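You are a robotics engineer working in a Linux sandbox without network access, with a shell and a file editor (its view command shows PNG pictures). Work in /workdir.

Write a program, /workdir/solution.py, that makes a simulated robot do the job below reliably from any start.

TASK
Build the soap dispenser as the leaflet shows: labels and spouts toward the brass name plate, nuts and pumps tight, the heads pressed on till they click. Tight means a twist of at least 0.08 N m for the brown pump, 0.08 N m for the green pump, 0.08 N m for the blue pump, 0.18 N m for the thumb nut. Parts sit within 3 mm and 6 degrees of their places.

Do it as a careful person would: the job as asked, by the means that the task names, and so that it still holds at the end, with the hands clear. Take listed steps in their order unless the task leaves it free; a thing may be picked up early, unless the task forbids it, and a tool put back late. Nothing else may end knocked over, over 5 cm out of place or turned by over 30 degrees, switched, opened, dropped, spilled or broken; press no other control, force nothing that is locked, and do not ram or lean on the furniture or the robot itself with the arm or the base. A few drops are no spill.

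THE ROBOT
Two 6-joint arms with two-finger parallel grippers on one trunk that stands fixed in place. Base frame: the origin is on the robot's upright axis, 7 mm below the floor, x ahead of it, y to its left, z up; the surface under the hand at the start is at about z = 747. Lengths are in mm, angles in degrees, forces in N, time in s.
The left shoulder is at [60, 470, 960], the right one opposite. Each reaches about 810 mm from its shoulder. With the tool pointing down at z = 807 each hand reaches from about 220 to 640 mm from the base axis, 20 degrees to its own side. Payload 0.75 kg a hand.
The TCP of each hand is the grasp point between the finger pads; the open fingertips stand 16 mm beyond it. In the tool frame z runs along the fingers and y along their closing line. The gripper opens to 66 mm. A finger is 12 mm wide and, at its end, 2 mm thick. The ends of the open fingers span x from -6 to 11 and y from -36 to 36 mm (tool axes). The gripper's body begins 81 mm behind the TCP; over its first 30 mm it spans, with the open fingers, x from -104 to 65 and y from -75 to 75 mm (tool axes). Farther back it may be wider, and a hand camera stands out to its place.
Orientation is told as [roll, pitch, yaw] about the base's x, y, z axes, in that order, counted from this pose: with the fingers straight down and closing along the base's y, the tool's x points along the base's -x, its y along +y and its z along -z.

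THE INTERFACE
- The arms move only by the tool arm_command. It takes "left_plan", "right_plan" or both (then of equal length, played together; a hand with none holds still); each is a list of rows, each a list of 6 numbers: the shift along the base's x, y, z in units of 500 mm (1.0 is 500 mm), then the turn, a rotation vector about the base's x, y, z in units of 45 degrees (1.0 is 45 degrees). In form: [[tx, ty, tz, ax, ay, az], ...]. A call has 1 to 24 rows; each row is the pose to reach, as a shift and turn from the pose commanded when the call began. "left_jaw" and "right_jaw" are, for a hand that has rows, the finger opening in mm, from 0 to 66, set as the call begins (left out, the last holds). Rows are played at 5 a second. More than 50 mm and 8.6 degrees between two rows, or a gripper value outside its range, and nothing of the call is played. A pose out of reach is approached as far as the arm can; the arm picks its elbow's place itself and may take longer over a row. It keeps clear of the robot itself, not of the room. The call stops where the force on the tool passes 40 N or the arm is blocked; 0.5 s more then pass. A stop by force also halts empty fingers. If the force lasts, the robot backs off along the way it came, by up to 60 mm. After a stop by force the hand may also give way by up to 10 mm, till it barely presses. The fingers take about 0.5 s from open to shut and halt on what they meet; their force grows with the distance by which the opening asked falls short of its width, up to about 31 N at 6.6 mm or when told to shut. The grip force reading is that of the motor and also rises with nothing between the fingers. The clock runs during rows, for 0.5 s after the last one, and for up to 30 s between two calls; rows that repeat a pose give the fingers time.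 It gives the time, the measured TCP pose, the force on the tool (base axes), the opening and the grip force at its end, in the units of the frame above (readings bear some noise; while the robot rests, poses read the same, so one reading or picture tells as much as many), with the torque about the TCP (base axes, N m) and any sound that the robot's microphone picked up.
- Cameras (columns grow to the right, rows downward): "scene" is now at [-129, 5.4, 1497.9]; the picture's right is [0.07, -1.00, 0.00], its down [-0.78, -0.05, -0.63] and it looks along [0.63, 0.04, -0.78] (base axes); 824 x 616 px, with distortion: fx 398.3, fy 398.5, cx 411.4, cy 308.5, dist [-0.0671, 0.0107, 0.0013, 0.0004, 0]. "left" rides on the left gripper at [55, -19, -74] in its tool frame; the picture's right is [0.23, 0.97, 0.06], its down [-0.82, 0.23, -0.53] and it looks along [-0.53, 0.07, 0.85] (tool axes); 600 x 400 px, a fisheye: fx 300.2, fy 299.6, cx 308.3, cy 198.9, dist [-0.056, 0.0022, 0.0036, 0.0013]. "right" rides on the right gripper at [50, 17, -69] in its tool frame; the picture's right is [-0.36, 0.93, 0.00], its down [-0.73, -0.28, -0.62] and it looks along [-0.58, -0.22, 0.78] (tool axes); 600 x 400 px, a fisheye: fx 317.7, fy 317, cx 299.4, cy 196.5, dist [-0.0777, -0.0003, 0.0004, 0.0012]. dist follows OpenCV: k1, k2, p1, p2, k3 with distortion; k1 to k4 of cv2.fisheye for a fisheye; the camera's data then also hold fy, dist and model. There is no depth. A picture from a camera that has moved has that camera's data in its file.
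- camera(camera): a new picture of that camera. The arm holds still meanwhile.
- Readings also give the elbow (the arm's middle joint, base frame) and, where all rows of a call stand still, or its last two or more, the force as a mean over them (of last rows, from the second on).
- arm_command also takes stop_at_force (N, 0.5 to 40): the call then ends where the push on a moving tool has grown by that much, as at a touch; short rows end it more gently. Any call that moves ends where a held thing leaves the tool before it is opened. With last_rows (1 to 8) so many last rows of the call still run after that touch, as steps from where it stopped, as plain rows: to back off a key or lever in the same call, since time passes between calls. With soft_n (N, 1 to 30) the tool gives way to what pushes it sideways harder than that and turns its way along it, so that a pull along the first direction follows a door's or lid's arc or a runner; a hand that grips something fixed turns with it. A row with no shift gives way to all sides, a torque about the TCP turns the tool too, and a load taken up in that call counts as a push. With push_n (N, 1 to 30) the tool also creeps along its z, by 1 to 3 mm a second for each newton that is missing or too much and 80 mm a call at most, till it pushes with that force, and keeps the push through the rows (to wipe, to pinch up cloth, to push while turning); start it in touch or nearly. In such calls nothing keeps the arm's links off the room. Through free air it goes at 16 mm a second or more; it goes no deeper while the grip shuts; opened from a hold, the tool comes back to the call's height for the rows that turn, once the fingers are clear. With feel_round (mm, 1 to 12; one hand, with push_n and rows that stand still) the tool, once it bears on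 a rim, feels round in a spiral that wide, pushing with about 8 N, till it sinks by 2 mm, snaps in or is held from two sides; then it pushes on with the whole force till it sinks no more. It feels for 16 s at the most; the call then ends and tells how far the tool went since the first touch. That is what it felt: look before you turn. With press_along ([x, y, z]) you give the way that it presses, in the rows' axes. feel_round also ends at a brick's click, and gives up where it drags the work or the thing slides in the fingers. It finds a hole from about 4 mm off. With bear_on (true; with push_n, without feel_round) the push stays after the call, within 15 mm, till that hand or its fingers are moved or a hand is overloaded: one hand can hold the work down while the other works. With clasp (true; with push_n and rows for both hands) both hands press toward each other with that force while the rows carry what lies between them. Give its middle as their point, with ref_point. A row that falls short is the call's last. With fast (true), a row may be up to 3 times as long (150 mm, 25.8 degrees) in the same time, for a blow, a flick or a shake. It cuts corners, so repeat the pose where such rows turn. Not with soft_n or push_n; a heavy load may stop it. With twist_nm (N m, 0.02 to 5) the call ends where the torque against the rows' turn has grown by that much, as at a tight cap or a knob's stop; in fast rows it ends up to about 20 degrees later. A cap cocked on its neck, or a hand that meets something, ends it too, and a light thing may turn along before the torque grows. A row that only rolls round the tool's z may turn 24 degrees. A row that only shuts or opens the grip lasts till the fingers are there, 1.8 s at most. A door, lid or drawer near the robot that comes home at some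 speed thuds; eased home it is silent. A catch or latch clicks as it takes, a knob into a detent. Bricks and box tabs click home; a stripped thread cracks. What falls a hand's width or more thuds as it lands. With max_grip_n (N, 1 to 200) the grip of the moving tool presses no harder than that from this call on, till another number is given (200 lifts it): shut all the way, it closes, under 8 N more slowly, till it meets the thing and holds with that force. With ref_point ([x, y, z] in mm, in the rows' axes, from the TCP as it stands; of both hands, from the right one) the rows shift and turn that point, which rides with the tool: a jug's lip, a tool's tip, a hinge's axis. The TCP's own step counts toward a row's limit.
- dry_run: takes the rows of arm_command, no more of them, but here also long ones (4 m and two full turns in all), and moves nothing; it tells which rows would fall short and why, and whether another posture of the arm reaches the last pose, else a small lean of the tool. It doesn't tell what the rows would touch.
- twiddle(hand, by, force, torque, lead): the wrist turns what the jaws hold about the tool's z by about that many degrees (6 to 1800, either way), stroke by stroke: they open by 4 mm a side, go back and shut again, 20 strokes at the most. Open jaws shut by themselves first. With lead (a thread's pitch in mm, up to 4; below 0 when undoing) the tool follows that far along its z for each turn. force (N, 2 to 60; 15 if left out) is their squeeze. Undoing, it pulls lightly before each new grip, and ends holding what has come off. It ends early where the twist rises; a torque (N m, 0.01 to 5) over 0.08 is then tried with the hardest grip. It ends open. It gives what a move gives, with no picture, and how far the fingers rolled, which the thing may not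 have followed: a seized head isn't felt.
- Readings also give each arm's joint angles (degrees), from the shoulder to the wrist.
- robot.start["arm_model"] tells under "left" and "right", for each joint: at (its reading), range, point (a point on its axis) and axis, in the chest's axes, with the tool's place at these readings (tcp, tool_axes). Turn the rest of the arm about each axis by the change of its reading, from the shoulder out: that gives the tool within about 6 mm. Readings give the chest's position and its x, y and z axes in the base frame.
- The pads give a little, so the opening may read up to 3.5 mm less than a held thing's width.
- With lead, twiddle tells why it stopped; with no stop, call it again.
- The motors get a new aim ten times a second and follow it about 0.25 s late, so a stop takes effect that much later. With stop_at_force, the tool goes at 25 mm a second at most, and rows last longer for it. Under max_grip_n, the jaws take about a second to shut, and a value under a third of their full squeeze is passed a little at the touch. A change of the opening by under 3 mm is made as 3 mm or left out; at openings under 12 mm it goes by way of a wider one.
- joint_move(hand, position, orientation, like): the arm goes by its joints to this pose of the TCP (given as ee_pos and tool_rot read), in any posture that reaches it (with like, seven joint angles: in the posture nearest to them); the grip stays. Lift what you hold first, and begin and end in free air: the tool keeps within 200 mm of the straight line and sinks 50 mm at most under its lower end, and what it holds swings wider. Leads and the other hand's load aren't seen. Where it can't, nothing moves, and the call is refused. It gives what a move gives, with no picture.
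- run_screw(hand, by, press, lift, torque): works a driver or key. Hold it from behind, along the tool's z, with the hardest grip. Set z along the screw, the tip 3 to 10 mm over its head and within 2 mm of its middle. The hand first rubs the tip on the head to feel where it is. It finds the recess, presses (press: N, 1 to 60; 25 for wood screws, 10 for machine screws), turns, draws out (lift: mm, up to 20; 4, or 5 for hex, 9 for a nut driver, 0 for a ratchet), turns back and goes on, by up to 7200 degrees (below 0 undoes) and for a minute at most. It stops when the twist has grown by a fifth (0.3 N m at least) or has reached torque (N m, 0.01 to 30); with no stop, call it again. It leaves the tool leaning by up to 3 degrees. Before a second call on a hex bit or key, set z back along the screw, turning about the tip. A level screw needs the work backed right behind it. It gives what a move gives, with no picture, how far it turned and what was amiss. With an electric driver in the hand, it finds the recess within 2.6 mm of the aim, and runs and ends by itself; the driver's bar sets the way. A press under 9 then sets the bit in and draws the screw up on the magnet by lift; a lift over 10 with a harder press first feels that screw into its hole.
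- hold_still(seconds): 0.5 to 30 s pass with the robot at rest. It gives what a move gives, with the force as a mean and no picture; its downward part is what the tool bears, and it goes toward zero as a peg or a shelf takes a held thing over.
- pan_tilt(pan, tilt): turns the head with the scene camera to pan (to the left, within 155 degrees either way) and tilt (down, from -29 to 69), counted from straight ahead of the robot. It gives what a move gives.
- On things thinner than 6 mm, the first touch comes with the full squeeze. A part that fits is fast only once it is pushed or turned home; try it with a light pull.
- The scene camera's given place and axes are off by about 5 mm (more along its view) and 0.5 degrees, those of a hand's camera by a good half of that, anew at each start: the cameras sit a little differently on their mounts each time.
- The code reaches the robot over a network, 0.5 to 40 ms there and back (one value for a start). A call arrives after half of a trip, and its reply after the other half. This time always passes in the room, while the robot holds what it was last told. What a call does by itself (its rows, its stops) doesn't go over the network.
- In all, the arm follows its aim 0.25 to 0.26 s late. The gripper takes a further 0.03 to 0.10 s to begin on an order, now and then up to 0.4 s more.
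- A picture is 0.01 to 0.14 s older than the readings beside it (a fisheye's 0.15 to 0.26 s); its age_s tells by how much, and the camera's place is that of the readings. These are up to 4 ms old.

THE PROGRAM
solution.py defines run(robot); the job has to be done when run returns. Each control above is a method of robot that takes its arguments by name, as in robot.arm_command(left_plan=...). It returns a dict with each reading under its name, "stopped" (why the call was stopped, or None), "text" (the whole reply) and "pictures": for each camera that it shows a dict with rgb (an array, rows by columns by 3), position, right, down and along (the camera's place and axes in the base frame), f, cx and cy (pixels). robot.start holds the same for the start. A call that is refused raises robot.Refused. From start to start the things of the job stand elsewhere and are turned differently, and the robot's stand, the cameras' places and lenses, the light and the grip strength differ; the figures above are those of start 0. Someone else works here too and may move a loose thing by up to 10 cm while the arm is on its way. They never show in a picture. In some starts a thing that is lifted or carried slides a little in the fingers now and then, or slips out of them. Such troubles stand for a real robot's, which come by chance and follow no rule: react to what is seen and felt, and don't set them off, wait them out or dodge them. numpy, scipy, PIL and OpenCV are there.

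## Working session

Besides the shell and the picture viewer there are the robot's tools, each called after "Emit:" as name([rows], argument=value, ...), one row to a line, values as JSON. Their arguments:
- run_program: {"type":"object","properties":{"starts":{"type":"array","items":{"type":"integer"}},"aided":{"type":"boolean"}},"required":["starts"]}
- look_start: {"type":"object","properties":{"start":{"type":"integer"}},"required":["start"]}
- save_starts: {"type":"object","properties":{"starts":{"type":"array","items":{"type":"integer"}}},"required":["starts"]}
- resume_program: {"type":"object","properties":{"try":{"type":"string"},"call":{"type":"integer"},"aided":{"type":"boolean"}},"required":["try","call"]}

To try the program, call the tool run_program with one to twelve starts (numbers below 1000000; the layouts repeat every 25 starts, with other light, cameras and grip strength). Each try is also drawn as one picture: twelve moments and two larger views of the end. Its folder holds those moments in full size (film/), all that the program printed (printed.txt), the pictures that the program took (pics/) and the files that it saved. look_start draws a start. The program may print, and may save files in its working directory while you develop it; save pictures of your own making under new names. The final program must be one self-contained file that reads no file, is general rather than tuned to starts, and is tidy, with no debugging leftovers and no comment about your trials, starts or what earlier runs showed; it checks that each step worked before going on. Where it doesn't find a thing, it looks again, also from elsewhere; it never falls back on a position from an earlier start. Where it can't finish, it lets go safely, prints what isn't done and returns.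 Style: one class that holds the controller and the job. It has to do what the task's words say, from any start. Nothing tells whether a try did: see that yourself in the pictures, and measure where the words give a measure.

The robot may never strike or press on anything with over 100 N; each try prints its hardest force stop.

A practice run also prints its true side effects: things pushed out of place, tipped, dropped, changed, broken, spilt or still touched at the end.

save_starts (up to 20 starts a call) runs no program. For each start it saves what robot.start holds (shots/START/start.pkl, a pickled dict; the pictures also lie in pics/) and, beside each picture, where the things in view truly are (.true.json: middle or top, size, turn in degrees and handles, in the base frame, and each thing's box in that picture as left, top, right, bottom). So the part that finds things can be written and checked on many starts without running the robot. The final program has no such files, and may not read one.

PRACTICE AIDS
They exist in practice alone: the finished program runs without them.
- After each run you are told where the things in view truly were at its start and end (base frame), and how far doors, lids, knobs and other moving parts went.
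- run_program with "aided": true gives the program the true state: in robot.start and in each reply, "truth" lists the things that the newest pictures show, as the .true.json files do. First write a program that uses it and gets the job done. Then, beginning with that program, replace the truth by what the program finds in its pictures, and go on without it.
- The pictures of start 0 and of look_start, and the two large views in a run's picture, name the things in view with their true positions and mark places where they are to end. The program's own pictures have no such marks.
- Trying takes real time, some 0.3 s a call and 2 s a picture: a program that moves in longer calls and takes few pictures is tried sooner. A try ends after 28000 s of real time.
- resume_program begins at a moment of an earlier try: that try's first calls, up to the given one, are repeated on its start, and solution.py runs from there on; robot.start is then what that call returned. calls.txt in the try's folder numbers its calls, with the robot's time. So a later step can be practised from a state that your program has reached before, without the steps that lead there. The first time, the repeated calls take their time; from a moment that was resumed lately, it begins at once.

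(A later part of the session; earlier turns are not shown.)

```bash
cd /workdir && ls && wc -l src/* && cat build.sh mk.sh && cat src/10_geometry.py src/20_shapes.py
```

```text
__pycache__
build.sh
cams.py
crop.py
dev
dry.sh
e
ex
lg
lq
main.py
mk.sh
mont.py
pics
pt
runs
shots
show.sh
sm
solution.py
src
start0
tab.py
v
   179 src/10_geometry.py
   218 src/20_shapes.py
   333 src/30_vision.py
   114 src/40_hand.py
   165 src/50_state.py
   226 src/55_seeing.py
   166 src/60_moving.py
    99 src/65_finding.py
   277 src/70_handling.py
   431 src/80_job.py
  2208 total
#!/bin/bash
cd /workdir && cat src/[0-9]*.py > main.py
#!/bin/bash
# mk.sh experiment.py [checkpoint.pkl]
cd /workdir && ./build.sh && { sed '/^def run(robot):/,$d' main.py; cat dev/wrap.py; echo "RESUME = '$2'"; cat ex/common.py $1; } > solution.py && python -m py_compile solution.py
[ -n "$2" ] && python -c "import pickle;print('call',pickle.load(open('$2','rb'))[0])"
true
"""Builds the soap dispenser: bottles, lock bar, thumb nuts, pumps and heads.

The parts are found by colour and fitted by their edges. One Kalman filter holds their poses
together with the errors of the arms and cameras, and every picture refines it. Each part is
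looked at before it is gripped, in the hand, and in its place.

Lengths are in mm and angles in degrees. A pose is a 4x4 matrix, a step is a shift and a
rotation vector. Most helpers also take stacks of them.
"""
from functools import reduce
from types import SimpleNamespace as Record

import cv2
import numpy as np
from scipy.spatial import ConvexHull
from scipy.spatial.transform import Rotation

X, Y, Z = np.eye(3)
ROOM = np.eye(4)
DOWN = np.diag([-1.0, 1.0, -1.0, 1.0])


def without(things, others):
    return [thing for thing in things if thing.name not in [other.name for other in others]]


def altered(record, **changes):
    return Record(**{**vars(record), **changes})


# Geometry

def length(vector):
    return np.linalg.norm(vector, axis=-1)


def unit(vector):
    return vector / np.maximum(length(vector), 1e-9)[..., None]


def shift(position):
    pose = np.tile(np.eye(4), np.shape(position)[:-1] + (1, 1))
    pose[..., :3, 3] = position
    return pose


def turn(axis, angle=1.0):
    vector = np.radians(axis * np.asarray(angle, float)[..., None])
    size = length(vector)[..., None, None]
    skew = np.cross(np.eye(3), unit(vector)[..., None, :])
    pose = shift(0 * vector)
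    pose[..., :3, :3] += np.sin(size) * skew + (1 - np.cos(size)) * skew @ skew
    return pose


def invert(pose):
    return np.linalg.inv(pose)


def carry(pose, points):
    """Points of the pose's own frame, in the frame that holds the pose."""
    points = np.asarray(points, float)
    origin = pose[..., :3, 3] if points.ndim == 1 else pose[..., None, :3, 3]
    return points @ np.swapaxes(pose[..., :3, :3], -1, -2) + origin


def nudge(pose, step):
    step = np.asarray(step, float)
    moved = turn(step[..., 3:]) @ pose
    moved[..., :3, 3] = pose[..., :3, 3] + step[..., :3]
    return moved


def gap(goal, pose):
    """The step that nudges the pose to the goal."""
    rotation = Rotation.from_matrix(goal[:3, :3] @ pose[:3, :3].T)
    return np.r_[goal[:3, 3] - pose[:3, 3], rotation.as_rotvec(degrees=True)]


def leverage(parent, pose, pivot):
    """Turns a step of a pose within its parent into a step about a pivot in the room."""
    axes = parent[:3, :3]
    matrix = np.kron(np.eye(2), axes)
    matrix[:3, 3:] = np.radians(np.cross(axes.T, pivot - carry(parent, pose[:3, 3]))).T
    return matrix


def heading(vector):
    return np.degrees(np.arctan2(vector[..., 1], vector[..., 0]))


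def slant(vector):
    """Angle between a unit vector and straight up."""
    return np.degrees(np.arccos(np.clip(vector[..., 2], -1, 1)))


def grid(*axes):
    return np.stack(np.meshgrid(*axes, indexing="ij"), -1).reshape(-1, len(axes)).astype(float)


# Arm kinematics, in the shoulder's frame. The joints are waist, shoulder, elbow, forearm roll,
# wrist bend and wrist roll; with all of them at zero the arm points straight up.

UPPER_ARM, FOREARM, HAND = 305.9, 300.0, 199.7
LOWEST = np.array([-120, -50, 17, -165, 16, -165])
HIGHEST = np.array([120, 80, 148, 165, 119, 165])
GIVE = np.array([0.3, 0.2, 0.2, 1.5, 1, 3])  # degrees for a newton metre


def forward(joints):
    """Elbow, wrist centre and tool pose."""
    waist, shoulder, elbow, roll, bend, spin = np.moveaxis(joints, -1, 0)
    upper = turn(Z, waist) @ turn(Y, shoulder) @ shift(Z * UPPER_ARM)
    fore = upper @ turn(Y, elbow) @ shift(Z * FOREARM)
    tool = fore @ turn(Z, roll) @ turn(Y, bend) @ turn(Z, spin) @ shift(Z * HAND)
    return upper[..., :3, 3], fore[..., :3, 3], tool


def inverse(tool):
    """Joints for a tool pose, with the elbow up and the wrist bent forward."""
    wrist = carry(tool, -Z * HAND)
    span = length(wrist)
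    cosine = (span ** 2 - UPPER_ARM ** 2 - FOREARM ** 2) / (2 * UPPER_ARM * FOREARM)
    elbow = np.arccos(np.clip(cosine, -1, 1))
    inner = np.arctan2(FOREARM * np.sin(elbow), UPPER_ARM + FOREARM * np.cos(elbow))
    waist, elbow = heading(wrist), np.degrees(elbow)
    shoulder = slant(unit(wrist)) - np.degrees(inner)
    hand = turn(Y, -shoulder - elbow) @ turn(Z, -waist) @ tool
    along, back = hand[..., :3, 2], hand[..., 2, :3] * (-1, 1, 1)
    return np.stack([waist, shoulder, elbow, heading(along), slant(along), heading(back)], -1)


def jacobian(joints):
    """The tool's step for a degree of each joint."""
    poses = forward(joints + 0.01 * np.eye(7, 6))[2]
    return np.array([gap(pose, poses[6]) for pose in poses[:6]]).T / 0.01


def headroom(joints):
    """How far the joints are from their limits; negative beyond them."""
    return np.minimum(joints - LOWEST, HIGHEST - joints).min(-1)


def through(corners):
    """A path through these postures, in steps that each fit into one row."""
    path = [corners[0]]
    for start, end in zip(corners, corners[1:]):
        poses = forward(np.linspace(start, end, 5))[2]
        steps = np.array([gap(*pair) for pair in zip(poses[1:], poses)]).reshape(4, 2, 3)
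        count = int(np.ceil(4 * np.max(length(steps) / (38, 6.5))))
        path += list(np.linspace(start, end, count + 1)[1:])
    return np.array(path + [corners[-1]])


def refined(path, times):
    """The same path in so many times as many steps."""
    steps = np.linspace(path[:-1], path[1:], times, endpoint=False, axis=1)
    return np.concatenate([*steps, path[-1:]])


def friction(joints):
    """Half the dead band of each joint's drive, and the lead that makes up for its sag."""
    elbow, wrist, tool = forward(joints)
    spans = np.array([elbow, wrist - elbow, tool[:3, 3] - wrist]) @ turn(Z, joints[0])[:3, 0]
    upper, lower = np.array([[18.6, 11.25, 3.5], [0, 11.25, 3.5]]) @ spans / 1000
    band = np.array([0.14, 0.05 + 0.11 * abs(upper), 0.22, 0.15, 0.15, 0.06])
    return band, np.array([0, -0.14 * upper, -0.2 * lower, 0, 0, 0])


def give(joints, force):
    """How far the joints have to be aimed ahead for the tool to push with this force."""
    return GIVE * np.degrees(force @ jacobian(joints)[:3]) / 1000


def commanded(joints, lag):
    """The pose that has to be commanded for the joints to trail it by this lag."""
    return forward(joints + lag + friction(joints)[1])[2]


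# Shapes. A shape has edge samples for fitting, skin samples for colour, and convex solids
# (rows of planes, negative inside) for hiding and for collisions.

SILHOUETTE, CREASE, OPENING, FLANK = range(4)
TABLE, LABEL, PALE, SLATE, BLACK, BRASS, WOOD, BROWN, GREEN, BLUE = range(10)
MARKS = (LABEL, BRASS)
SIDES = 12


def shape(edges=(), skin=(), solids=()):
    return Record(edges=np.vstack([np.zeros((0, 15)), *edges]),
                  skin=np.vstack([np.zeros((0, 8)), *skin]),
                  solids=np.reshape(solids, (-1, SIDES + 2, 4)))


def join(*parts):
    return shape([part.edges for part in parts], [part.skin for part in parts],
                 np.concatenate([part.solids for part in parts]))


def moved(body, pose):
    edges, skin, rotation = body.edges.copy(), body.skin.copy(), pose[:3, :3].T
    edges[:, :12] = (edges[:, :12].reshape(-1, 3) @ rotation).reshape(-1, 12)
    skin[:, :6] = (skin[:, :6].reshape(-1, 3) @ rotation).reshape(-1, 6)
    edges[:, :3] += pose[:3, 3]
    skin[:, :3] += pose[:3, 3]
    return shape([edges], [skin], placed(body.solids, pose))


def placed(solids, pose, grow=0.0):
    return solids @ invert(pose) - (0, 0, 0, grow)


def thinned(body, count):
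    """The same shape with about that many samples of each sort."""
    def pick(samples):
        golden = np.arange(len(samples)) * 0.618034 % 1
        return samples[golden * len(samples) < count]
    return shape([pick(body.edges)], [pick(body.skin)], body.solids)


def rows(points, *columns):
    return np.hstack([points] + [np.ones((len(points), 1)) * np.reshape(column, (-1, width))
                                 for column, width in columns])


def spread(start, end, spacing):
    """Evenly spread values or points between two ends, and their true spacing."""
    start, end = np.asarray(start, float), np.asarray(end, float)
    size = np.linalg.norm(end - start)
    count = max(2, round(size / spacing))
    return np.linspace(start, end, 2 * count + 1)[1::2], size / count


def edge(start, end, face, other, radius=0, kind=CREASE):
    """A straight edge between two faces. A rounded one is given by its axis."""
    along = np.subtract(end, start)
    points, spacing = spread(start, end, 1.5 + length(along) / 40)
    return shape([rows(points, (unit(along), 3), (face, 3), (other, 3),
                       ((radius, kind, spacing), 3))])


def circle(count):
    return turn(Z, spread(0, 360, 360 / count)[0])[:, :3, 0]


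def rim(centre, radius, up=1, rounding=0, kind=SILHOUETTE):
    outward = circle(int(8 + 2 * radius))
    points = centre + outward * (radius - rounding) - Z * up * rounding
    return shape([rows(points, (np.cross(Z, outward), 3), (Z * up, 3), (outward, 3),
                       ((rounding, kind, 2 * np.pi * radius / len(points)), 3))])


def crease(height, radius):
    """The near side of a circular crease, which counts little from afar."""
    ring = rim(Z * height, radius, -1)
    ring.edges[:, 14] /= 3
    return ring


def solid(normals, points):
    planes = np.c_[normals, -np.sum(np.multiply(normals, points), -1)]
    return shape(solids=np.resize(planes, (SIDES + 2, 4)))


def block(low, high, paint, rounding=0, kind=CREASE):
    ends = np.array([low, high], float)
    core = ends + [[rounding], [-rounding]]
    parts = [solid(np.r_[-np.eye(3), np.eye(3)],
                   np.repeat(ends + [[0.3 * rounding], [-0.3 * rounding]], 3, 0))]
    for axis in range(3):
        one, two = (axis + 1) % 3, (axis + 2) % 3
        for near, far in grid((0, 1), (0, 1)).astype(int):
            line = core.copy()
            line[:, one], line[:, two] = core[near, one], core[far, two]
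            parts.append(edge(*line, np.eye(3)[one] * (2 * near - 1),
                              np.eye(3)[two] * (2 * far - 1), rounding, kind))
        for side in (0, 1):
            ticks = [spread(*span, 3 + np.ptp(span) / 22)[0] for span in ends.T]
            ticks[axis] = [ends[side, axis]]
            points = grid(*ticks)
            area = np.ptp(ends[:, one]) * np.ptp(ends[:, two]) / len(points)
            parts.append(shape(skin=[rows(points, (np.eye(3)[axis] * (2 * side - 1), 3),
                                          ((area, paint), 2))]))
    return join(*parts)


def rod(x, low, high, radius, paint, rounding=0, kind=SILHOUETTE):
    """An upright cylinder on the x axis."""
    foot, top, outward = np.array([x, 0, low]), np.array([x, 0, high]), circle(SIDES)
    levels, spacing = spread(foot, top, 3 + (high - low) / 22)
    wall = (levels[:, None] + outward * radius).reshape(-1, 3)
    cap = np.vstack([outward * radius * 0.4, outward * radius * 0.8])
    skin = [rows(wall, (np.tile(outward, (len(levels), 1)), 3),
                 ((2 * np.pi * radius * spacing / SIDES, paint), 2))]
    skin += [rows(centre + cap, (Z * up, 3), ((np.pi * radius ** 2 / len(cap), paint), 2))
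             for centre, up in ((foot, -1), (top, 1))]
    inset = 0.97 * radius - 0.3 * rounding
    return join(shape(skin=skin),
                solid(np.r_[outward, [-Z, Z]],
                      np.r_[foot + outward * inset, [foot, top - 0.3 * rounding * Z]]),
                *[edge(foot, top - Z * rounding, X, Y, side * radius, FLANK) for side in (-1, 1)],
                rim(top, radius, 1, rounding, kind), rim(foot, radius, -1))


def repaint(body, low, high, paint):
    points = body.skin[:, :3]
    body.skin[np.all((points >= low) & (points <= high), -1), 7] = paint
    return body


def bare(body):
    return shape(skin=[body.skin], solids=body.solids)


def finger(side):
    """A wedge on its root, counted from its half of the opening."""
    tip = np.array([[-1.4, 0, 16], [8.6, 0, 16], [8.6, 1.7, 16], [-1.4, 1.7, 16]]) * (1, side, 1)
    root = np.c_[[-16.4, 16.9, 16.9, -16.4], side * np.repeat([4.14, 20.2], 2), [-26] * 4]
    faces = side * unit(np.cross(np.roll(tip, -1, 0) - tip, tip - root))
    low, high = sorted([side * 8, side * 33])
    parts = [solid(np.r_[faces, [Z, -Z]], np.r_[tip, [tip[0], root[0]]]),
             bare(block((-18, low, -75), (28, high, -27), BLACK))]
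    for k, share in enumerate((1.6, 0.85, 0.85, 0.85)):
        end = tip[k] + (root[k] - tip[k]) * share
        parts += [edge(tip[k], end, faces[k - 1], faces[k], kind=SILHOUETTE),
                  edge(tip[k], tip[(k + 1) % 4], faces[k], Z, kind=SILHOUETTE)]
    return join(*parts)


def make_base():
    body = block((-135, -39, 0), (135, 39, 35.5), SLATE)
    walls = [((-135, -39, 0), (135, 39, 12))]
    walls += [((-135, y, 0), (135, y + 14, 35.5)) for y in (-39, 25)]
    walls += [((x, -39, 0), (x + size, 39, 35.5))
              for x, size in ((-135, 48), (-37, 12), (25, 12), (87, 48))]
    body.solids = join(*[block(*wall, SLATE) for wall in walls]).solids
    parts = [repaint(body, (-40, -40, 9), (40, -38, 26), BRASS)]
    for x in POCKETS:
        repaint(body, (x - 25, -25, 35), (x + 25, 25, 36), BLACK)
        for across, along in ((X, Y), (-X, Y), (Y, X), (-Y, X)):
            middle = X * x + Z * 35.5 + across * 25
            parts.append(edge(middle - along * 25, middle + along * 25, Z, -across, kind=OPENING))
    for x in POSTS:
        parts += [rod(x, 35.5, 107.5, 6.9, PALE), bare(rod(x, 107.5, 122, 3, PALE))]
    return join(*parts)


def make_bottle(paint):
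    body = block((-23.1, -23.1, 0), (23.1, 23.1, 92.7), paint, 3, SILHOUETTE)
    return join(repaint(body, (-17, -24, 33), (17, -23, 82), LABEL),
                rod(0, 97, 122, 10.5, paint), rim(Z * 122, 8.4, kind=OPENING))


def make_bar():
    body = block((-132, -20, 0), (132, 20, 6), PALE, kind=SILHOUETTE)
    for x in POCKETS:
        body.skin = body.skin[length(body.skin[:, :2] - (x, 0)) > 14]
    return join(body, *[rim((x, 0, 6), 12.7, kind=OPENING) for x in POCKETS],
                *[rim((x, 0, 6), 3.9, kind=OPENING) for x in POSTS])


def make_pump(paint):
    return join(rod(0, 0, 18, 16.15, paint, 2.5), bare(rod(0, 18, 25, 8, paint)),
                rod(0, 25, 35.7, 4, PALE, 1.5), rod(0, -14, 0, 5.6, PALE),
                rod(0, -98, -19, 2, PALE),
                *[crease(*ring) for ring in ((18, 14.5), (18, 8), (25, 8), (35.7, 3))])


def make_head(paint):
    return join(rod(0, 0, 20, 12.42, paint, 2.7), crease(20, 11),
                block((-3.9, -35.8, 12.3), (3.9, -11.5, 19.7), paint, 1.5, SILHOUETTE))


def make_nut():
    return rod(0, 0, 16, 13.1, BRASS, 3.5)


def make_stand():
    parts = [block((-95, -24, 102.2), (95, 24, 110), WOOD)]
    for x in (-89, 89):
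        parts += [block((x - 5.7, -24, 11), (x + 5.7, 24, 102.2), WOOD),
                  block((x - 14, -45, 0), (x + 14, 45, 11.3), WOOD)]
    return join(*parts, *[rim((x, 0, 110), 8.3, kind=OPENING) for x in (-60, 0, 60)])


def make_leaflet():
    board = moved(block((-210, 0, 0), (210, 2, 303), PALE, kind=SILHOUETTE), turn(X, -29.2))
    return join(board, shape(solids=block((-205, 140, 0), (205, 190, 230), PALE).solids))


POCKETS, POSTS = (-62, 0, 62), (-116, 116)
FINGERS = {side: finger(side) for side in (-1, 1)}
TABLE_TOP = solid([Z], [-1.5 * Z]).solids
DECK = block((-400, -620, -66), (177, 620, 0), BLACK).solids
BAR_REST = block((-100, -62, -14), (100, 62, -5), WOOD).solids
STAND_PLACE = block((-103, -45, 0), (103, 45, 110), WOOD).solids
FINISHED = block((-135, -39, 0), (135, 39, 160), SLATE).solids
```

```bash
cd /workdir && cat src/30_vision.py src/40_hand.py
```

```text
# Pictures

def camera_pose(picture):
    left, _, right = np.linalg.svd(np.c_[picture["right"], picture["down"], picture["along"]])
    pose = shift(picture["position"])
    pose[:3, :3] = left @ right
    return pose


def make_view(picture):
    return Record(image=cv2.GaussianBlur(picture["rgb"].astype(np.float32), (0, 0), 0.7),
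                  focal=np.array([picture["f"], picture["fy"]]),
                  centre=np.array([picture["cx"], picture["cy"]]),
                  lens=np.array(picture["dist"], float), fisheye=picture["model"] == "fisheye",
                  pose=camera_pose(picture))


def project(view, points):
    local, k = carry(invert(view.pose), points), view.lens
    if view.fisheye:
        radius = np.maximum(length(local[..., :2]), 1e-9)
        angle = np.arctan2(radius, local[..., 2])
        bent = angle * np.polyval([*k[::-1], 1], np.minimum(angle ** 2, 2))
        return local[..., :2] * (bent / radius)[..., None] * view.focal + view.centre
    flat = local[..., :2] / np.maximum(local[..., 2:], 1)
    square = np.minimum(np.sum(flat ** 2, -1, keepdims=True), 2.5)
    bent = flat * (np.polyval([k[4], k[1], k[0], 1], square) + 2 * flat @ k[[[3], [2]]])
    return (bent + square * k[[3, 2]]) * view.focal + view.centre


def rays(view, pixels):
    matrix = np.r_[np.c_[np.diag(view.focal), view.centre], [Z]]
    undistort = cv2.fisheye.undistortPoints if view.fisheye else cv2.undistortPoints
    flat = undistort(np.reshape(pixels, (-1, 1, 2)).astype(float), matrix, view.lens)[:, 0]
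    return unit(np.c_[flat, np.ones(len(flat))]) @ view.pose[:3, :3].T


def inside(view, pixels):
    size = np.array(view.image.shape[1::-1])
    good = np.all((pixels > 3) & (pixels < size - 4), -1)
    return good & (length(pixels - size / 2) < 0.48 * size[0]) if view.fisheye else good


def sample(image, pixels):
    if not pixels.size:
        return np.zeros(pixels.shape[:-1] + image.shape[2:])
    where = pixels.reshape(-1, pixels.shape[-2], 2).astype(np.float32)
    values = cv2.remap(image, where, None, cv2.INTER_LINEAR)
    return values.reshape(pixels.shape[:-1] + image.shape[2:])


def cells(view, pixels):
    """Row and column of each pixel; those outside fall on the picture's blank border."""
    height, width = view.image.shape[:2]
    whole = np.clip(pixels + 0.5, 0, (width - 1, height - 1)).astype(int)
    return whole[..., 1], whole[..., 0]


def hidden(solids, eye, points):
    """Which points a solid hides from the eye."""
    planes = solids.reshape(-1, 4).astype(np.float32)
    start = (planes[:, :3] @ eye + planes[:, 3]).astype(np.float32)
    end = points.astype(np.float32) @ planes[:, :3].T + planes[:, 3]
    crossing = start / np.where(start == end, 1e-9, start - end)
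    enter = np.where(start > 0, np.where(end > 0, 2, crossing), 0)
    leave = np.where((start <= 0) & (end > 0), crossing, 1)
    size = (len(points), len(solids), SIDES + 2)
    return np.any(enter.reshape(size).max(-1) < leave.reshape(size).min(-1), -1)


def sight(view, solids, points, normals):
    """How well the view shows each point of a surface, from 0 to 1."""
    ray = view.pose[:3, 3] - points
    quality = np.clip(2 * np.sum(unit(ray) * normals, -1) - 0.4, 0, 1)
    quality *= np.minimum(view.focal[0] / length(ray), 1) * inside(view, project(view, points))
    quality[quality > 0] *= ~hidden(solids, view.pose[:3, 3], points[quality > 0])
    return quality


def outline(edges, eye):
    """Where the edge samples lie as seen from the eye, and which of them show."""
    point, along, face, other = np.split(edges[:, :12], 4, 1)
    radius, kind = edges[:, 12], edges[:, 13]
    ray = unit(eye - point)
    one, two = np.sum(face * ray, -1), np.sum(other * ray, -1)
    outward = unit(np.cross(along, ray))
    sign = np.where(kind == FLANK, 1, np.sign(np.sum((face + other) * outward, -1)))
    shows = np.select([kind == SILHOUETTE, kind == CREASE, kind == OPENING],
                      [one * two < 0, np.maximum(one, two) > 0, one > 0.08], True)
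    return point + outward * (sign * radius)[..., None], shows


def visible(view, body, pose, screens):
    """The samples of a body that show in the picture, past the solids in front of it."""
    eye = carry(invert(pose), view.pose[:3, 3])
    solids = np.r_[placed(body.solids, pose, -0.6), screens]

    def clear(points, shows):
        points = carry(pose, points)
        shows &= inside(view, project(view, points))
        shows[shows] = ~hidden(solids, view.pose[:3, 3], points[shows])
        return shows

    return shape([body.edges[clear(*outline(body.edges, eye))]],
                 [body.skin[clear(body.skin[:, :3], footprint(body.skin, eye) > 0)]])


def footprint(skin, eye):
    """The solid angle of each skin sample. Glancing faces mirror the room and count less."""
    ray = eye - skin[:, :3]
    facing = np.sum(unit(ray) * skin[:, 3:6], -1)
    return skin[:, 6] * np.maximum(facing - 0.25, 0) / np.sum(ray ** 2, -1)


def trace(view, edges, pose):
    """Edge samples in the room and in the picture, with their normals and weights there."""
    points = carry(pose, outline(edges, carry(invert(pose), view.pose[:3, 3]))[0])
    pixels = project(view, points)
    along = project(view, points + edges[:, 3:6] @ pose[:3, :3].T * 0.1) - pixels
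    weight = np.minimum(length(along) * edges[:, 14] * 10 / 4, 1)
    return points, pixels, unit(along[:, ::-1] * (-1, 1)), weight


def match(view, pixels, normals, reach):
    """How far the picture's edges lie along the normals, and how sure each one is."""
    offsets = np.arange(-np.ceil(2.5 * reach) - 2, np.ceil(2.5 * reach) + 2.1, 0.5)
    colours = sample(view.image, pixels[:, None] + normals[:, None] * offsets[:, None])
    slope = length(colours[:, 2:] - colours[:, :-2])
    before, middle, after = slope[:, :-2], slope[:, 1:-1], slope[:, 2:]
    fine = 0.25 * (before - after) / np.minimum(before - 2 * middle + after, -1e-6)
    places = offsets[2:-2] + np.clip(fine, -0.5, 0.5)
    votes = ((middle > before) & (middle >= after)) * (middle ** 2 / (middle ** 2 + 50)) ** 2
    votes = votes * np.sqrt(middle / 20) * np.exp(-0.5 * (places / reach) ** 2)
    total = votes.sum(-1)
    return np.sum(votes * places, -1) / (total + 1e-9), total / (total + 0.15)


def slopes(view, points, pixels, normals, pivot):
    """How far each edge moves along its normal for a step of its body about the pivot."""
    moved = project(view, points + 0.1 * np.eye(3)[:, None]) - pixels
    gradient = np.sum(moved * normals, -1).T * 10
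    return np.c_[gradient, np.radians(np.cross(points - pivot, gradient))]


# Colour. A tint is the log of red over green, of blue over green and of the brightness. The
# table's is counted from its own mean in each camera, and all others from the robot's grey deck,
# which takes out the light and the camera's cast. Each paint has a mean tint, a tolerance, and
# the paints that it can't be told from.

PAINTS = {
    TABLE: ((0, 0, -0.15), (0.025, 0.03, 0.25), [LABEL]),
    LABEL: ((0.05, -0.13, 0.92), (0.04, 0.07, 0.2), [TABLE, PALE]),
    PALE: ((0.02, -0.075, 0.97), (0.04, 0.07, 0.25), [LABEL]),
    SLATE: ((-0.015, -0.02, 0.17), (0.037, 0.065, 0.3), []),
    BLACK: ((0.02, -0.05, -0.83), (0.06, 0.1, 0.35), [SLATE]),
    BRASS: ((0.2, -0.72, 0.25), (0.055, 0.18, 0.55), []),
    WOOD: ((0.255, -0.39, 0.32), (0.055, 0.09, 0.35), [BROWN, BRASS]),
    BROWN: ((0.4, -0.42, 0.12), (0.11, 0.17, 0.35), [WOOD]),
    GREEN: ((-0.21, -0.33, 0.3), (0.11, 0.09, 0.35), []),
    BLUE: ((-0.24, 0.2, 0.27), (0.12, 0.13, 0.35), []),
}


def tints(colours):
    return np.log(colours + 4) @ np.float32([[1, 0, 1 / 3], [-1, -1, 1 / 3], [0, 1, 1 / 3]])


def appraise(view, table_tint, deck_contrast):
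    """Maps the evidence for each paint (-1 to 1) and for edges, by their doubled angle."""
    height, width = view.image.shape[:2]
    valid = inside(view, grid(range(height), range(width))[:, ::-1]).reshape(height, width)
    tint = np.moveaxis(tints(view.image) - np.float32(table_tint), -1, 0).copy()
    distance, view.paints = np.empty((2, len(PAINTS), height, width), np.float32)
    for paint, (mean, tolerances, _) in PAINTS.items():
        centres = np.float32(mean + deck_contrast * (paint != TABLE))
        distance[paint] = np.sqrt(sum(((channel - centre) / tolerance) ** 2 for
                                      channel, centre, tolerance in zip(tint, centres, tolerances)))
    for paint, (_, _, akin) in PAINTS.items():
        rivals = [other for other in PAINTS if other != paint and other not in akin]
        nearest = np.minimum(distance[rivals].min(0), 5)
        view.paints[paint] = np.clip(nearest - distance[paint], -1, 1) * valid
    glare = valid & (tint[2] > -0.35) & (distance[TABLE] > 2.5)
    view.paints[SLATE:] = np.maximum(view.paints[SLATE:], np.where(glare, 0.15, -1))
    across, down = cv2.Sobel(view.image, -1, 1, 0) / 8, cv2.Sobel(view.image, -1, 0, 1) / 8
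    power = np.sum(across ** 2 + down ** 2, -1) + 40
    grain = np.dstack([np.sum(down ** 2 - across ** 2, -1), -2 * np.sum(across * down, -1)])
    grain *= (valid / power)[..., None]
    view.grain = 0.6 * (cv2.GaussianBlur(grain, (0, 0), 0.8) + cv2.GaussianBlur(grain, (0, 0), 3))


def likeness(view, body, paint, poses):
    """How well the picture suits the body at each pose: in colour, border and edges."""
    points, shows = outline(body.edges, carry(invert(poses), view.pose[:3, 3])[..., None, :])
    pixels = project(view, carry(poses, points))
    along = project(view, carry(poses, points + body.edges[:, 3:6])) - pixels
    span, (u, v) = shows * length(along) * body.edges[:, 14], np.moveaxis(unit(along), -1, 0)
    grain = view.grain[cells(view, pixels)]
    edges = grain[..., 0] * (u * u - v * v) + grain[..., 1] * 2 * u * v
    one, other = (view.paints[paint][cells(view, pixels + np.stack([-v, u], -1) * side)]
                  for side in (-2.5, 2.5))
    return (0.3 * colouring(view, body, poses)
            + np.sum(span * (0.5 * edges + 0.1 * abs(one - other)), -1) / (span.sum(-1) + 1e-9))


def colouring(view, body, poses, paint=None):
    """The mean evidence for the skin's own paints, or for another one."""
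    area = footprint(body.skin, carry(invert(poses), view.pose[:3, 3])[..., None, :])
    where = cells(view, project(view, carry(poses, body.skin[:, :3])))
    evidence = view.paints[(paint or body.skin[:, 7].astype(int), *where)]
    return np.sum(area * evidence, -1) / (area.sum(-1) + 1e-12)


def climb(score, poses, jitter, random):
    """Improves the best of the poses by random steps, which the jitter matrix shapes."""
    scores = score(poses)
    for count, scale in zip((24, 16, 10, 6, 4, 3, 2, 2, 1), np.geomspace(1, 0.08, 9)):
        poses = poses[np.argsort(-scores)[:count]]
        steps = random.normal(0, scale, (len(poses), 12 + 80 // count, 6)) @ jitter
        steps[:, 0] = 0
        trials = nudge(poses[:, None], steps)
        scores = score(trials)
        poses, scores = trials[np.arange(len(poses)), scores.argmax(1)], scores.max(1)
    return poses[0]


def edge_pull(view, edges, pose, reach):
    """What the edges tell about a step of their body, allowing for the model's own errors."""
    points, pixels, normals, weight = trace(view, edges, pose)
    offsets, sure = match(view, pixels, normals, reach)
    rates = slopes(view, points, pixels, normals, pose[:3, 3])
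    weighted = rates.T * weight * sure / (0.6 * reach) ** 2
    ray = points.mean(0) - view.pose[:3, 3]
    size = 2 * length(points - points.mean(0)).mean() + 1
    errors = np.diag(np.repeat([0.1 + length(ray) / 1000, 10 / size], 3) ** 2)
    errors[:3, :3] += np.outer(ray, ray) * (0.5 * length(ray) / view.focal[0] / size) ** 2
    lever = leverage(ROOM, shift(points.mean(0)), pose[:3, 3])
    damping = np.linalg.inv(np.eye(6) + weighted @ rates @ lever @ errors @ lever.T)
    return damping @ weighted @ rates, damping @ weighted @ offsets


def fit_edges(view, body, pose, expected, doubt, screens):
    """Draws a pose onto the picture's edges, held loosely to the expected one."""
    part = visible(view, body, pose, screens)
    if extent(view, part, pose) > 5:
        for reach in (2.5, 2, 1.5, 1.2, 1, 1, 1):
            weights, force = edge_pull(view, part.edges, pose, reach)
            pose = nudge(pose, np.linalg.solve(np.eye(6) + doubt @ weights,
                                               doubt @ force + gap(expected, pose)))
        part = visible(view, body, pose, screens)
    fit, seen = agreement(view, part, pose), share(view, part, body, pose)
    return Record(pose=pose, part=part, fit=fit, share=seen,
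                  worth=fit * min(0.5 + seen, 1) * min(0.6 + extent(view, part, pose) / 100, 1))


def extent(view, body, pose):
    """The length of the edges in the picture, in stretches of four pixels."""
    return trace(view, body.edges, pose)[3].sum()


def agreement(view, body, pose):
    """Near 1 where the visible samples find both their colour and their edges."""
    _, pixels, normals, weight = trace(view, body.edges, pose)
    if weight.sum() < 5:
        return 0
    across = np.c_[normals[:, 1] ** 2 - normals[:, 0] ** 2, -2 * normals.prod(-1)]
    aligned = np.sum(unit(view.grain[cells(view, pixels)]) * across, -1) > 0.5
    edges = np.average(match(view, pixels, normals, 0.8)[1] * aligned, weights=weight)
    return edges * np.clip(0.6 + colouring(view, body, pose), 0, 1)


def share(view, part, whole, pose):
    """How much of the side that faces the camera is in sight."""
    eye = carry(invert(pose), view.pose[:3, 3])
    return footprint(part.skin, eye).sum() / (footprint(whole.skin, eye).sum() + 1e-12)


def marking(view, body, paint, pose, screens):
    """Pixels that speak for the label or name plate at this pose; negative if against it.

    The mark is told by its paint, or by how its hue differs from the face around it.
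    """
    face = shape(skin=[body.skin[body.skin[:, 4] == -1]], solids=body.solids)
    face = visible(view, face, pose, screens).skin
    mark, around = face[np.isin(face[:, 7], MARKS)], face[face[:, 7] == paint]
    if min(len(mark), len(around)) < 6:
        return 0
    hues = [np.median(tints(sample(view.image, project(view, carry(pose, part[:, :3])))), 0)[:2]
            for part in (mark, around)]
    expected = np.subtract(PAINTS[int(mark[0, 7])][0], PAINTS[paint][0])[:2]
    contrast = (hues[0] - hues[1]) @ expected / (expected @ expected)
    area = footprint(mark, carry(invert(pose), view.pose[:3, 3])).sum() * view.focal.prod()
    return area * np.clip(4 * contrast - 1.2, colouring(view, shape(skin=[mark]), pose), 1)


def blank(view, bodies):
    """A copy of the view without the colour that these bodies account for."""
    mask = np.zeros(view.image.shape[:2], np.uint8)
    for body, pose, paint in bodies:
        skin = body.skin[body.skin[:, 7] == paint]
        points = carry(pose, skin[:, :3])
        radii = 1.5 + 0.7 * np.sqrt(skin[:, 6]) * view.focal[0] / length(points - view.pose[:3, 3])
        for pixel, radius in zip(project(view, points).clip(-99, 9999).round(), radii):
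            cv2.circle(mask, pixel.astype(int), int(radius), 1, -1)
    return altered(view, paints=np.where(mask, np.minimum(view.paints, 0), view.paints))


def in_area(thing, points):
    """Whether the thing may be at these points. The leaflet stands behind the work."""
    low, high = ((500, -600), (1100, 600)) if thing.kind == "leaflet" else ((165, -760), (950, 680))
    return np.all((points[..., :2] > low) & (points[..., :2] < high), -1)


def grazing(view, points):
    """Whether the camera sees these points from too far and low to tell what is there."""
    ray = view.pose[:3, 3] - points
    return length(ray[..., :2]) > 150 + 1.8 * ray[..., 2]


def guesses(view, thing, rests, yaws, screens, random):
    """Resting poses that each put some of the thing's paint on a pixel of that paint."""
    mask = view.paints[thing.paint] > 0.5
    if mask.sum() < 12:
        return np.zeros((0, 4, 4))
    _, blobs, stats, _ = cv2.connectedComponentsWithStats(mask.astype(np.uint8))
    odds = np.maximum(stats[blobs[mask], cv2.CC_STAT_AREA], 100) ** -0.3
    ray = rays(view, random.choice(np.argwhere(mask)[:, ::-1], 12000, p=odds / odds.sum()))
    poses = turn(Z, random.uniform(*yaws, len(ray))) @ random.choice(rests, len(ray))
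    spots = random.choice(thing.shape.skin[thing.shape.skin[:, 7] == thing.paint, :3], len(ray))
    spots, eye = carry(poses, spots[:, None])[:, 0], view.pose[:3, 3]
    hits = eye + ray * ((spots - eye)[:, 2] / np.minimum(ray[:, 2], -1e-3))[:, None]
    fine = np.flatnonzero(in_area(thing, hits) & ~grazing(view, hits))[:3000]
    fine = fine[~hidden(screens, eye, hits[fine])][:1500]
    return shift(hits[fine] - spots[fine]) @ poses[fine]


# The hand as balls (centre and radius) for collisions, and the ways to grip each part

FINGER_BALLS = np.array([(x, 1.2 + 0.27 * depth, 16 - depth, 1.9 + 0.19 * depth)
                         for depth in (2, 6, 11, 18, 26, 36)
                         for x in (-2 - 0.15 * depth, 3, 8.5)]
                        + [(x, 19, z, 16) for x in (-12, 14) for z in (-40, -60)])
PALM_BALLS = np.array([(x, y, -96, 21) for x in (-15, 6) for y in range(-60, 61, 20)]
                      + [(52, y, -80, 22) for y in (-18, 0, 18)]
                      + [(x, y, -114, 31) for x in (-55, -98) for y in (-9, 9)]
                      + [(0, 0, z, 46) for z in (-130, -165, -200)])
TILTS, ROUND = np.arange(-153, 154, 9), np.arange(0, 360, 10)
STEEP, UPRIGHT = TILTS[abs(TILTS) < 60], TILTS[abs(TILTS) < 40]


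def hand_balls(opening):
    balls = FINGER_BALLS + (0, opening / 2, 0, 0)
    return np.r_[balls, balls * (1, -1, 1, 1), PALM_BALLS]


def hull(thing, pose):
    """Balls on the edges of a thing at this pose."""
    points = carry(pose, thinned(thing.shape, 60).edges[:, :3])
    return np.c_[points, np.full(len(points), 3)]


def clearance(solids, points):
    """The distance of each point from the nearest solid."""
    flat = np.c_[points.reshape(-1, 3), np.ones(points.size // 3)].T.astype(np.float32)
    planes = np.swapaxes(solids, 0, 1).astype(np.float32)
    return reduce(np.maximum, (side @ flat for side in planes)).min(0).reshape(points.shape[:-1])


def strain(joints):
    """How awkward a posture is; endless beyond the joints' limits."""
    nearness = np.exp(np.minimum(np.maximum(LOWEST - joints, joints - HIGHEST), 0) / 7)
    cost = nearness.sum(-1) + (joints[..., 3] / 100) ** 2 + (joints[..., 5] / 400) ** 2
    return np.where(headroom(joints) < 0, np.inf, cost)


def grips(width, yaws, tilts, z, x=(0,), y=(0,), cost=0, leans=(0,), play=14, final=False):
    """Tool poses that pinch a thing at these places.

    Only final grips are used to mount it. Those that keep the camera high aim best.
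    """
    table = grid(x, y, z, yaws, leans, tilts)
    poses = (shift(table[:, :3]) @ turn(Z, table[:, 3]) @ turn(X, table[:, 4])
             @ turn(Y, table[:, 5]) @ DOWN @ shift((-3.5 * any(tilts), 0, -11)))
    return [Record(pose=pose, width=width, jaw=min(width + play, 66), final=final,
                   cost=cost + (row[2] != z[0]) / 4 + final * max(-row[5], 0) / 25)
            for pose, row in zip(poses, table)]


def across(limit, middle=0):
    """The yaws within a limit of the middle one, or of its opposite."""
    return ROUND[abs((ROUND - middle + 90) % 180 - 90) <= limit]


GRIPS = dict(
    stand=grips(48, across(0), STEEP, [104])
    + grips(11, across(0, 90), STEEP, [50, 40], (-89, 89), (-17, 17), 1),
    base=grips(12, across(0, 90), STEEP, [28], (-31, 31), (-6, 6))
    + grips(14, across(0), STEEP, [28], (-6, 6), (-32, 32)) + grips(14, ROUND, STEEP, [66], POSTS),
    bottle=grips(46, across(0), UPRIGHT, [77], final=True)
    + grips(46, ROUND[::9], TILTS, [77]) + grips(21, ROUND, STEEP, [110]),
    bar=grips(40, across(0), UPRIGHT, [2.5, 6], final=True)
    + grips(40, across(0), UPRIGHT[::2], [4], (0, -20, 20), cost=3, leans=(-12, -6, 6, 12),
            play=8, final=True)
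    + grips(40, across(0), STEEP, [6], (0, -30, 30)),
    nut=grips(26, ROUND, UPRIGHT, [8], final=True) + grips(26, ROUND, TILTS, [8, 11]),
    pump=grips(32, across(20), (-70, -60, -50, -40, 40, 50, 60, 70), [9], final=True)
    + grips(32, across(20), TILTS, [9]) + grips(8, across(40), TILTS, [31], cost=3),
    head=grips(25, across(30, 90), UPRIGHT, [9], final=True)
    + grips(25, across(50, 90), TILTS, [10, 13]))


# How each thing can rest, the usual way first, and the turns that keep its outline
RESTS = dict(stand=turn(X, (0, 101)), bottle=turn(Y, (0, 90)), pump=turn(Y, [90]),
             nut=turn(Y, (0, 90)), head=turn(Y, (0, 90, 90, 180)) @ turn(Z, (0, 14, 166, 0)))
TWINS = dict(base=turn(Z, (0, 180)), stand=turn(Z, (0, 180)), bottle=turn(Z, ROUND[::9]))


def grounded(body, poses):
    """The poses raised or lowered till the body just touches the ground."""
    return shift(-Z * carry(poses, body.skin[:, :3]).min(-2)) @ poses


def departure(thing, pose, other):
    """The distance and the angle between two poses of a thing. A round one's spin is no matter."""
    step = gap(invert(other) @ pose, ROOM)
    return length(step[:3]), slant(other[:3, :3].T @ pose[:3, 2]) if thing.round else length(step[3:])


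def fitting(gates, rise, yaws, rest, slip, depth=6.5, pitch=0, torque=0):
    """How a part goes in.

    It comes down from its rise and is let go at its rest, both counted from its seat. On the
    way it passes gates, each given by the height at which it meets a rim, the sideways
    tolerance there, and the level of the part's point that has to be on the axis. It is sunk
    into each by the depth. The slip is how far the part may have strayed from its grip.
    """
    return Record(gates=[Record(entry=entry, tolerance=tolerance, tip=shift(Z * tip), depth=depth)
                         for entry, tolerance, tip in gates],
                  rise=rise, spins=turn(Z, yaws), rest=rest, slip=slip, pitch=pitch, torque=torque)


FITTINGS = dict(
    bottle=fitting([(23.5, 0.8, 0)], 135, [0], 0, 12),
    bar=fitting([(26.5, 0.8, 0), (14.5, 0.7, 0)], 50, [0, 180], 0, 12),
    nut=fitting([(8.5, 0.7, 0)], 50, ROUND[::3], 6.8, 4.5, 4.5, pitch=1, torque=0.18),
    pump=fitting([(112, 2.5, -98), (91, 4, -98), (28, 1.2, -14), (14, 1, 0)], 135, ROUND, 6, 10,
                 pitch=3, torque=0.08),
    head=fitting([(10.5, 0.6, 0)], 55, [0], 5, 5, 4))
```

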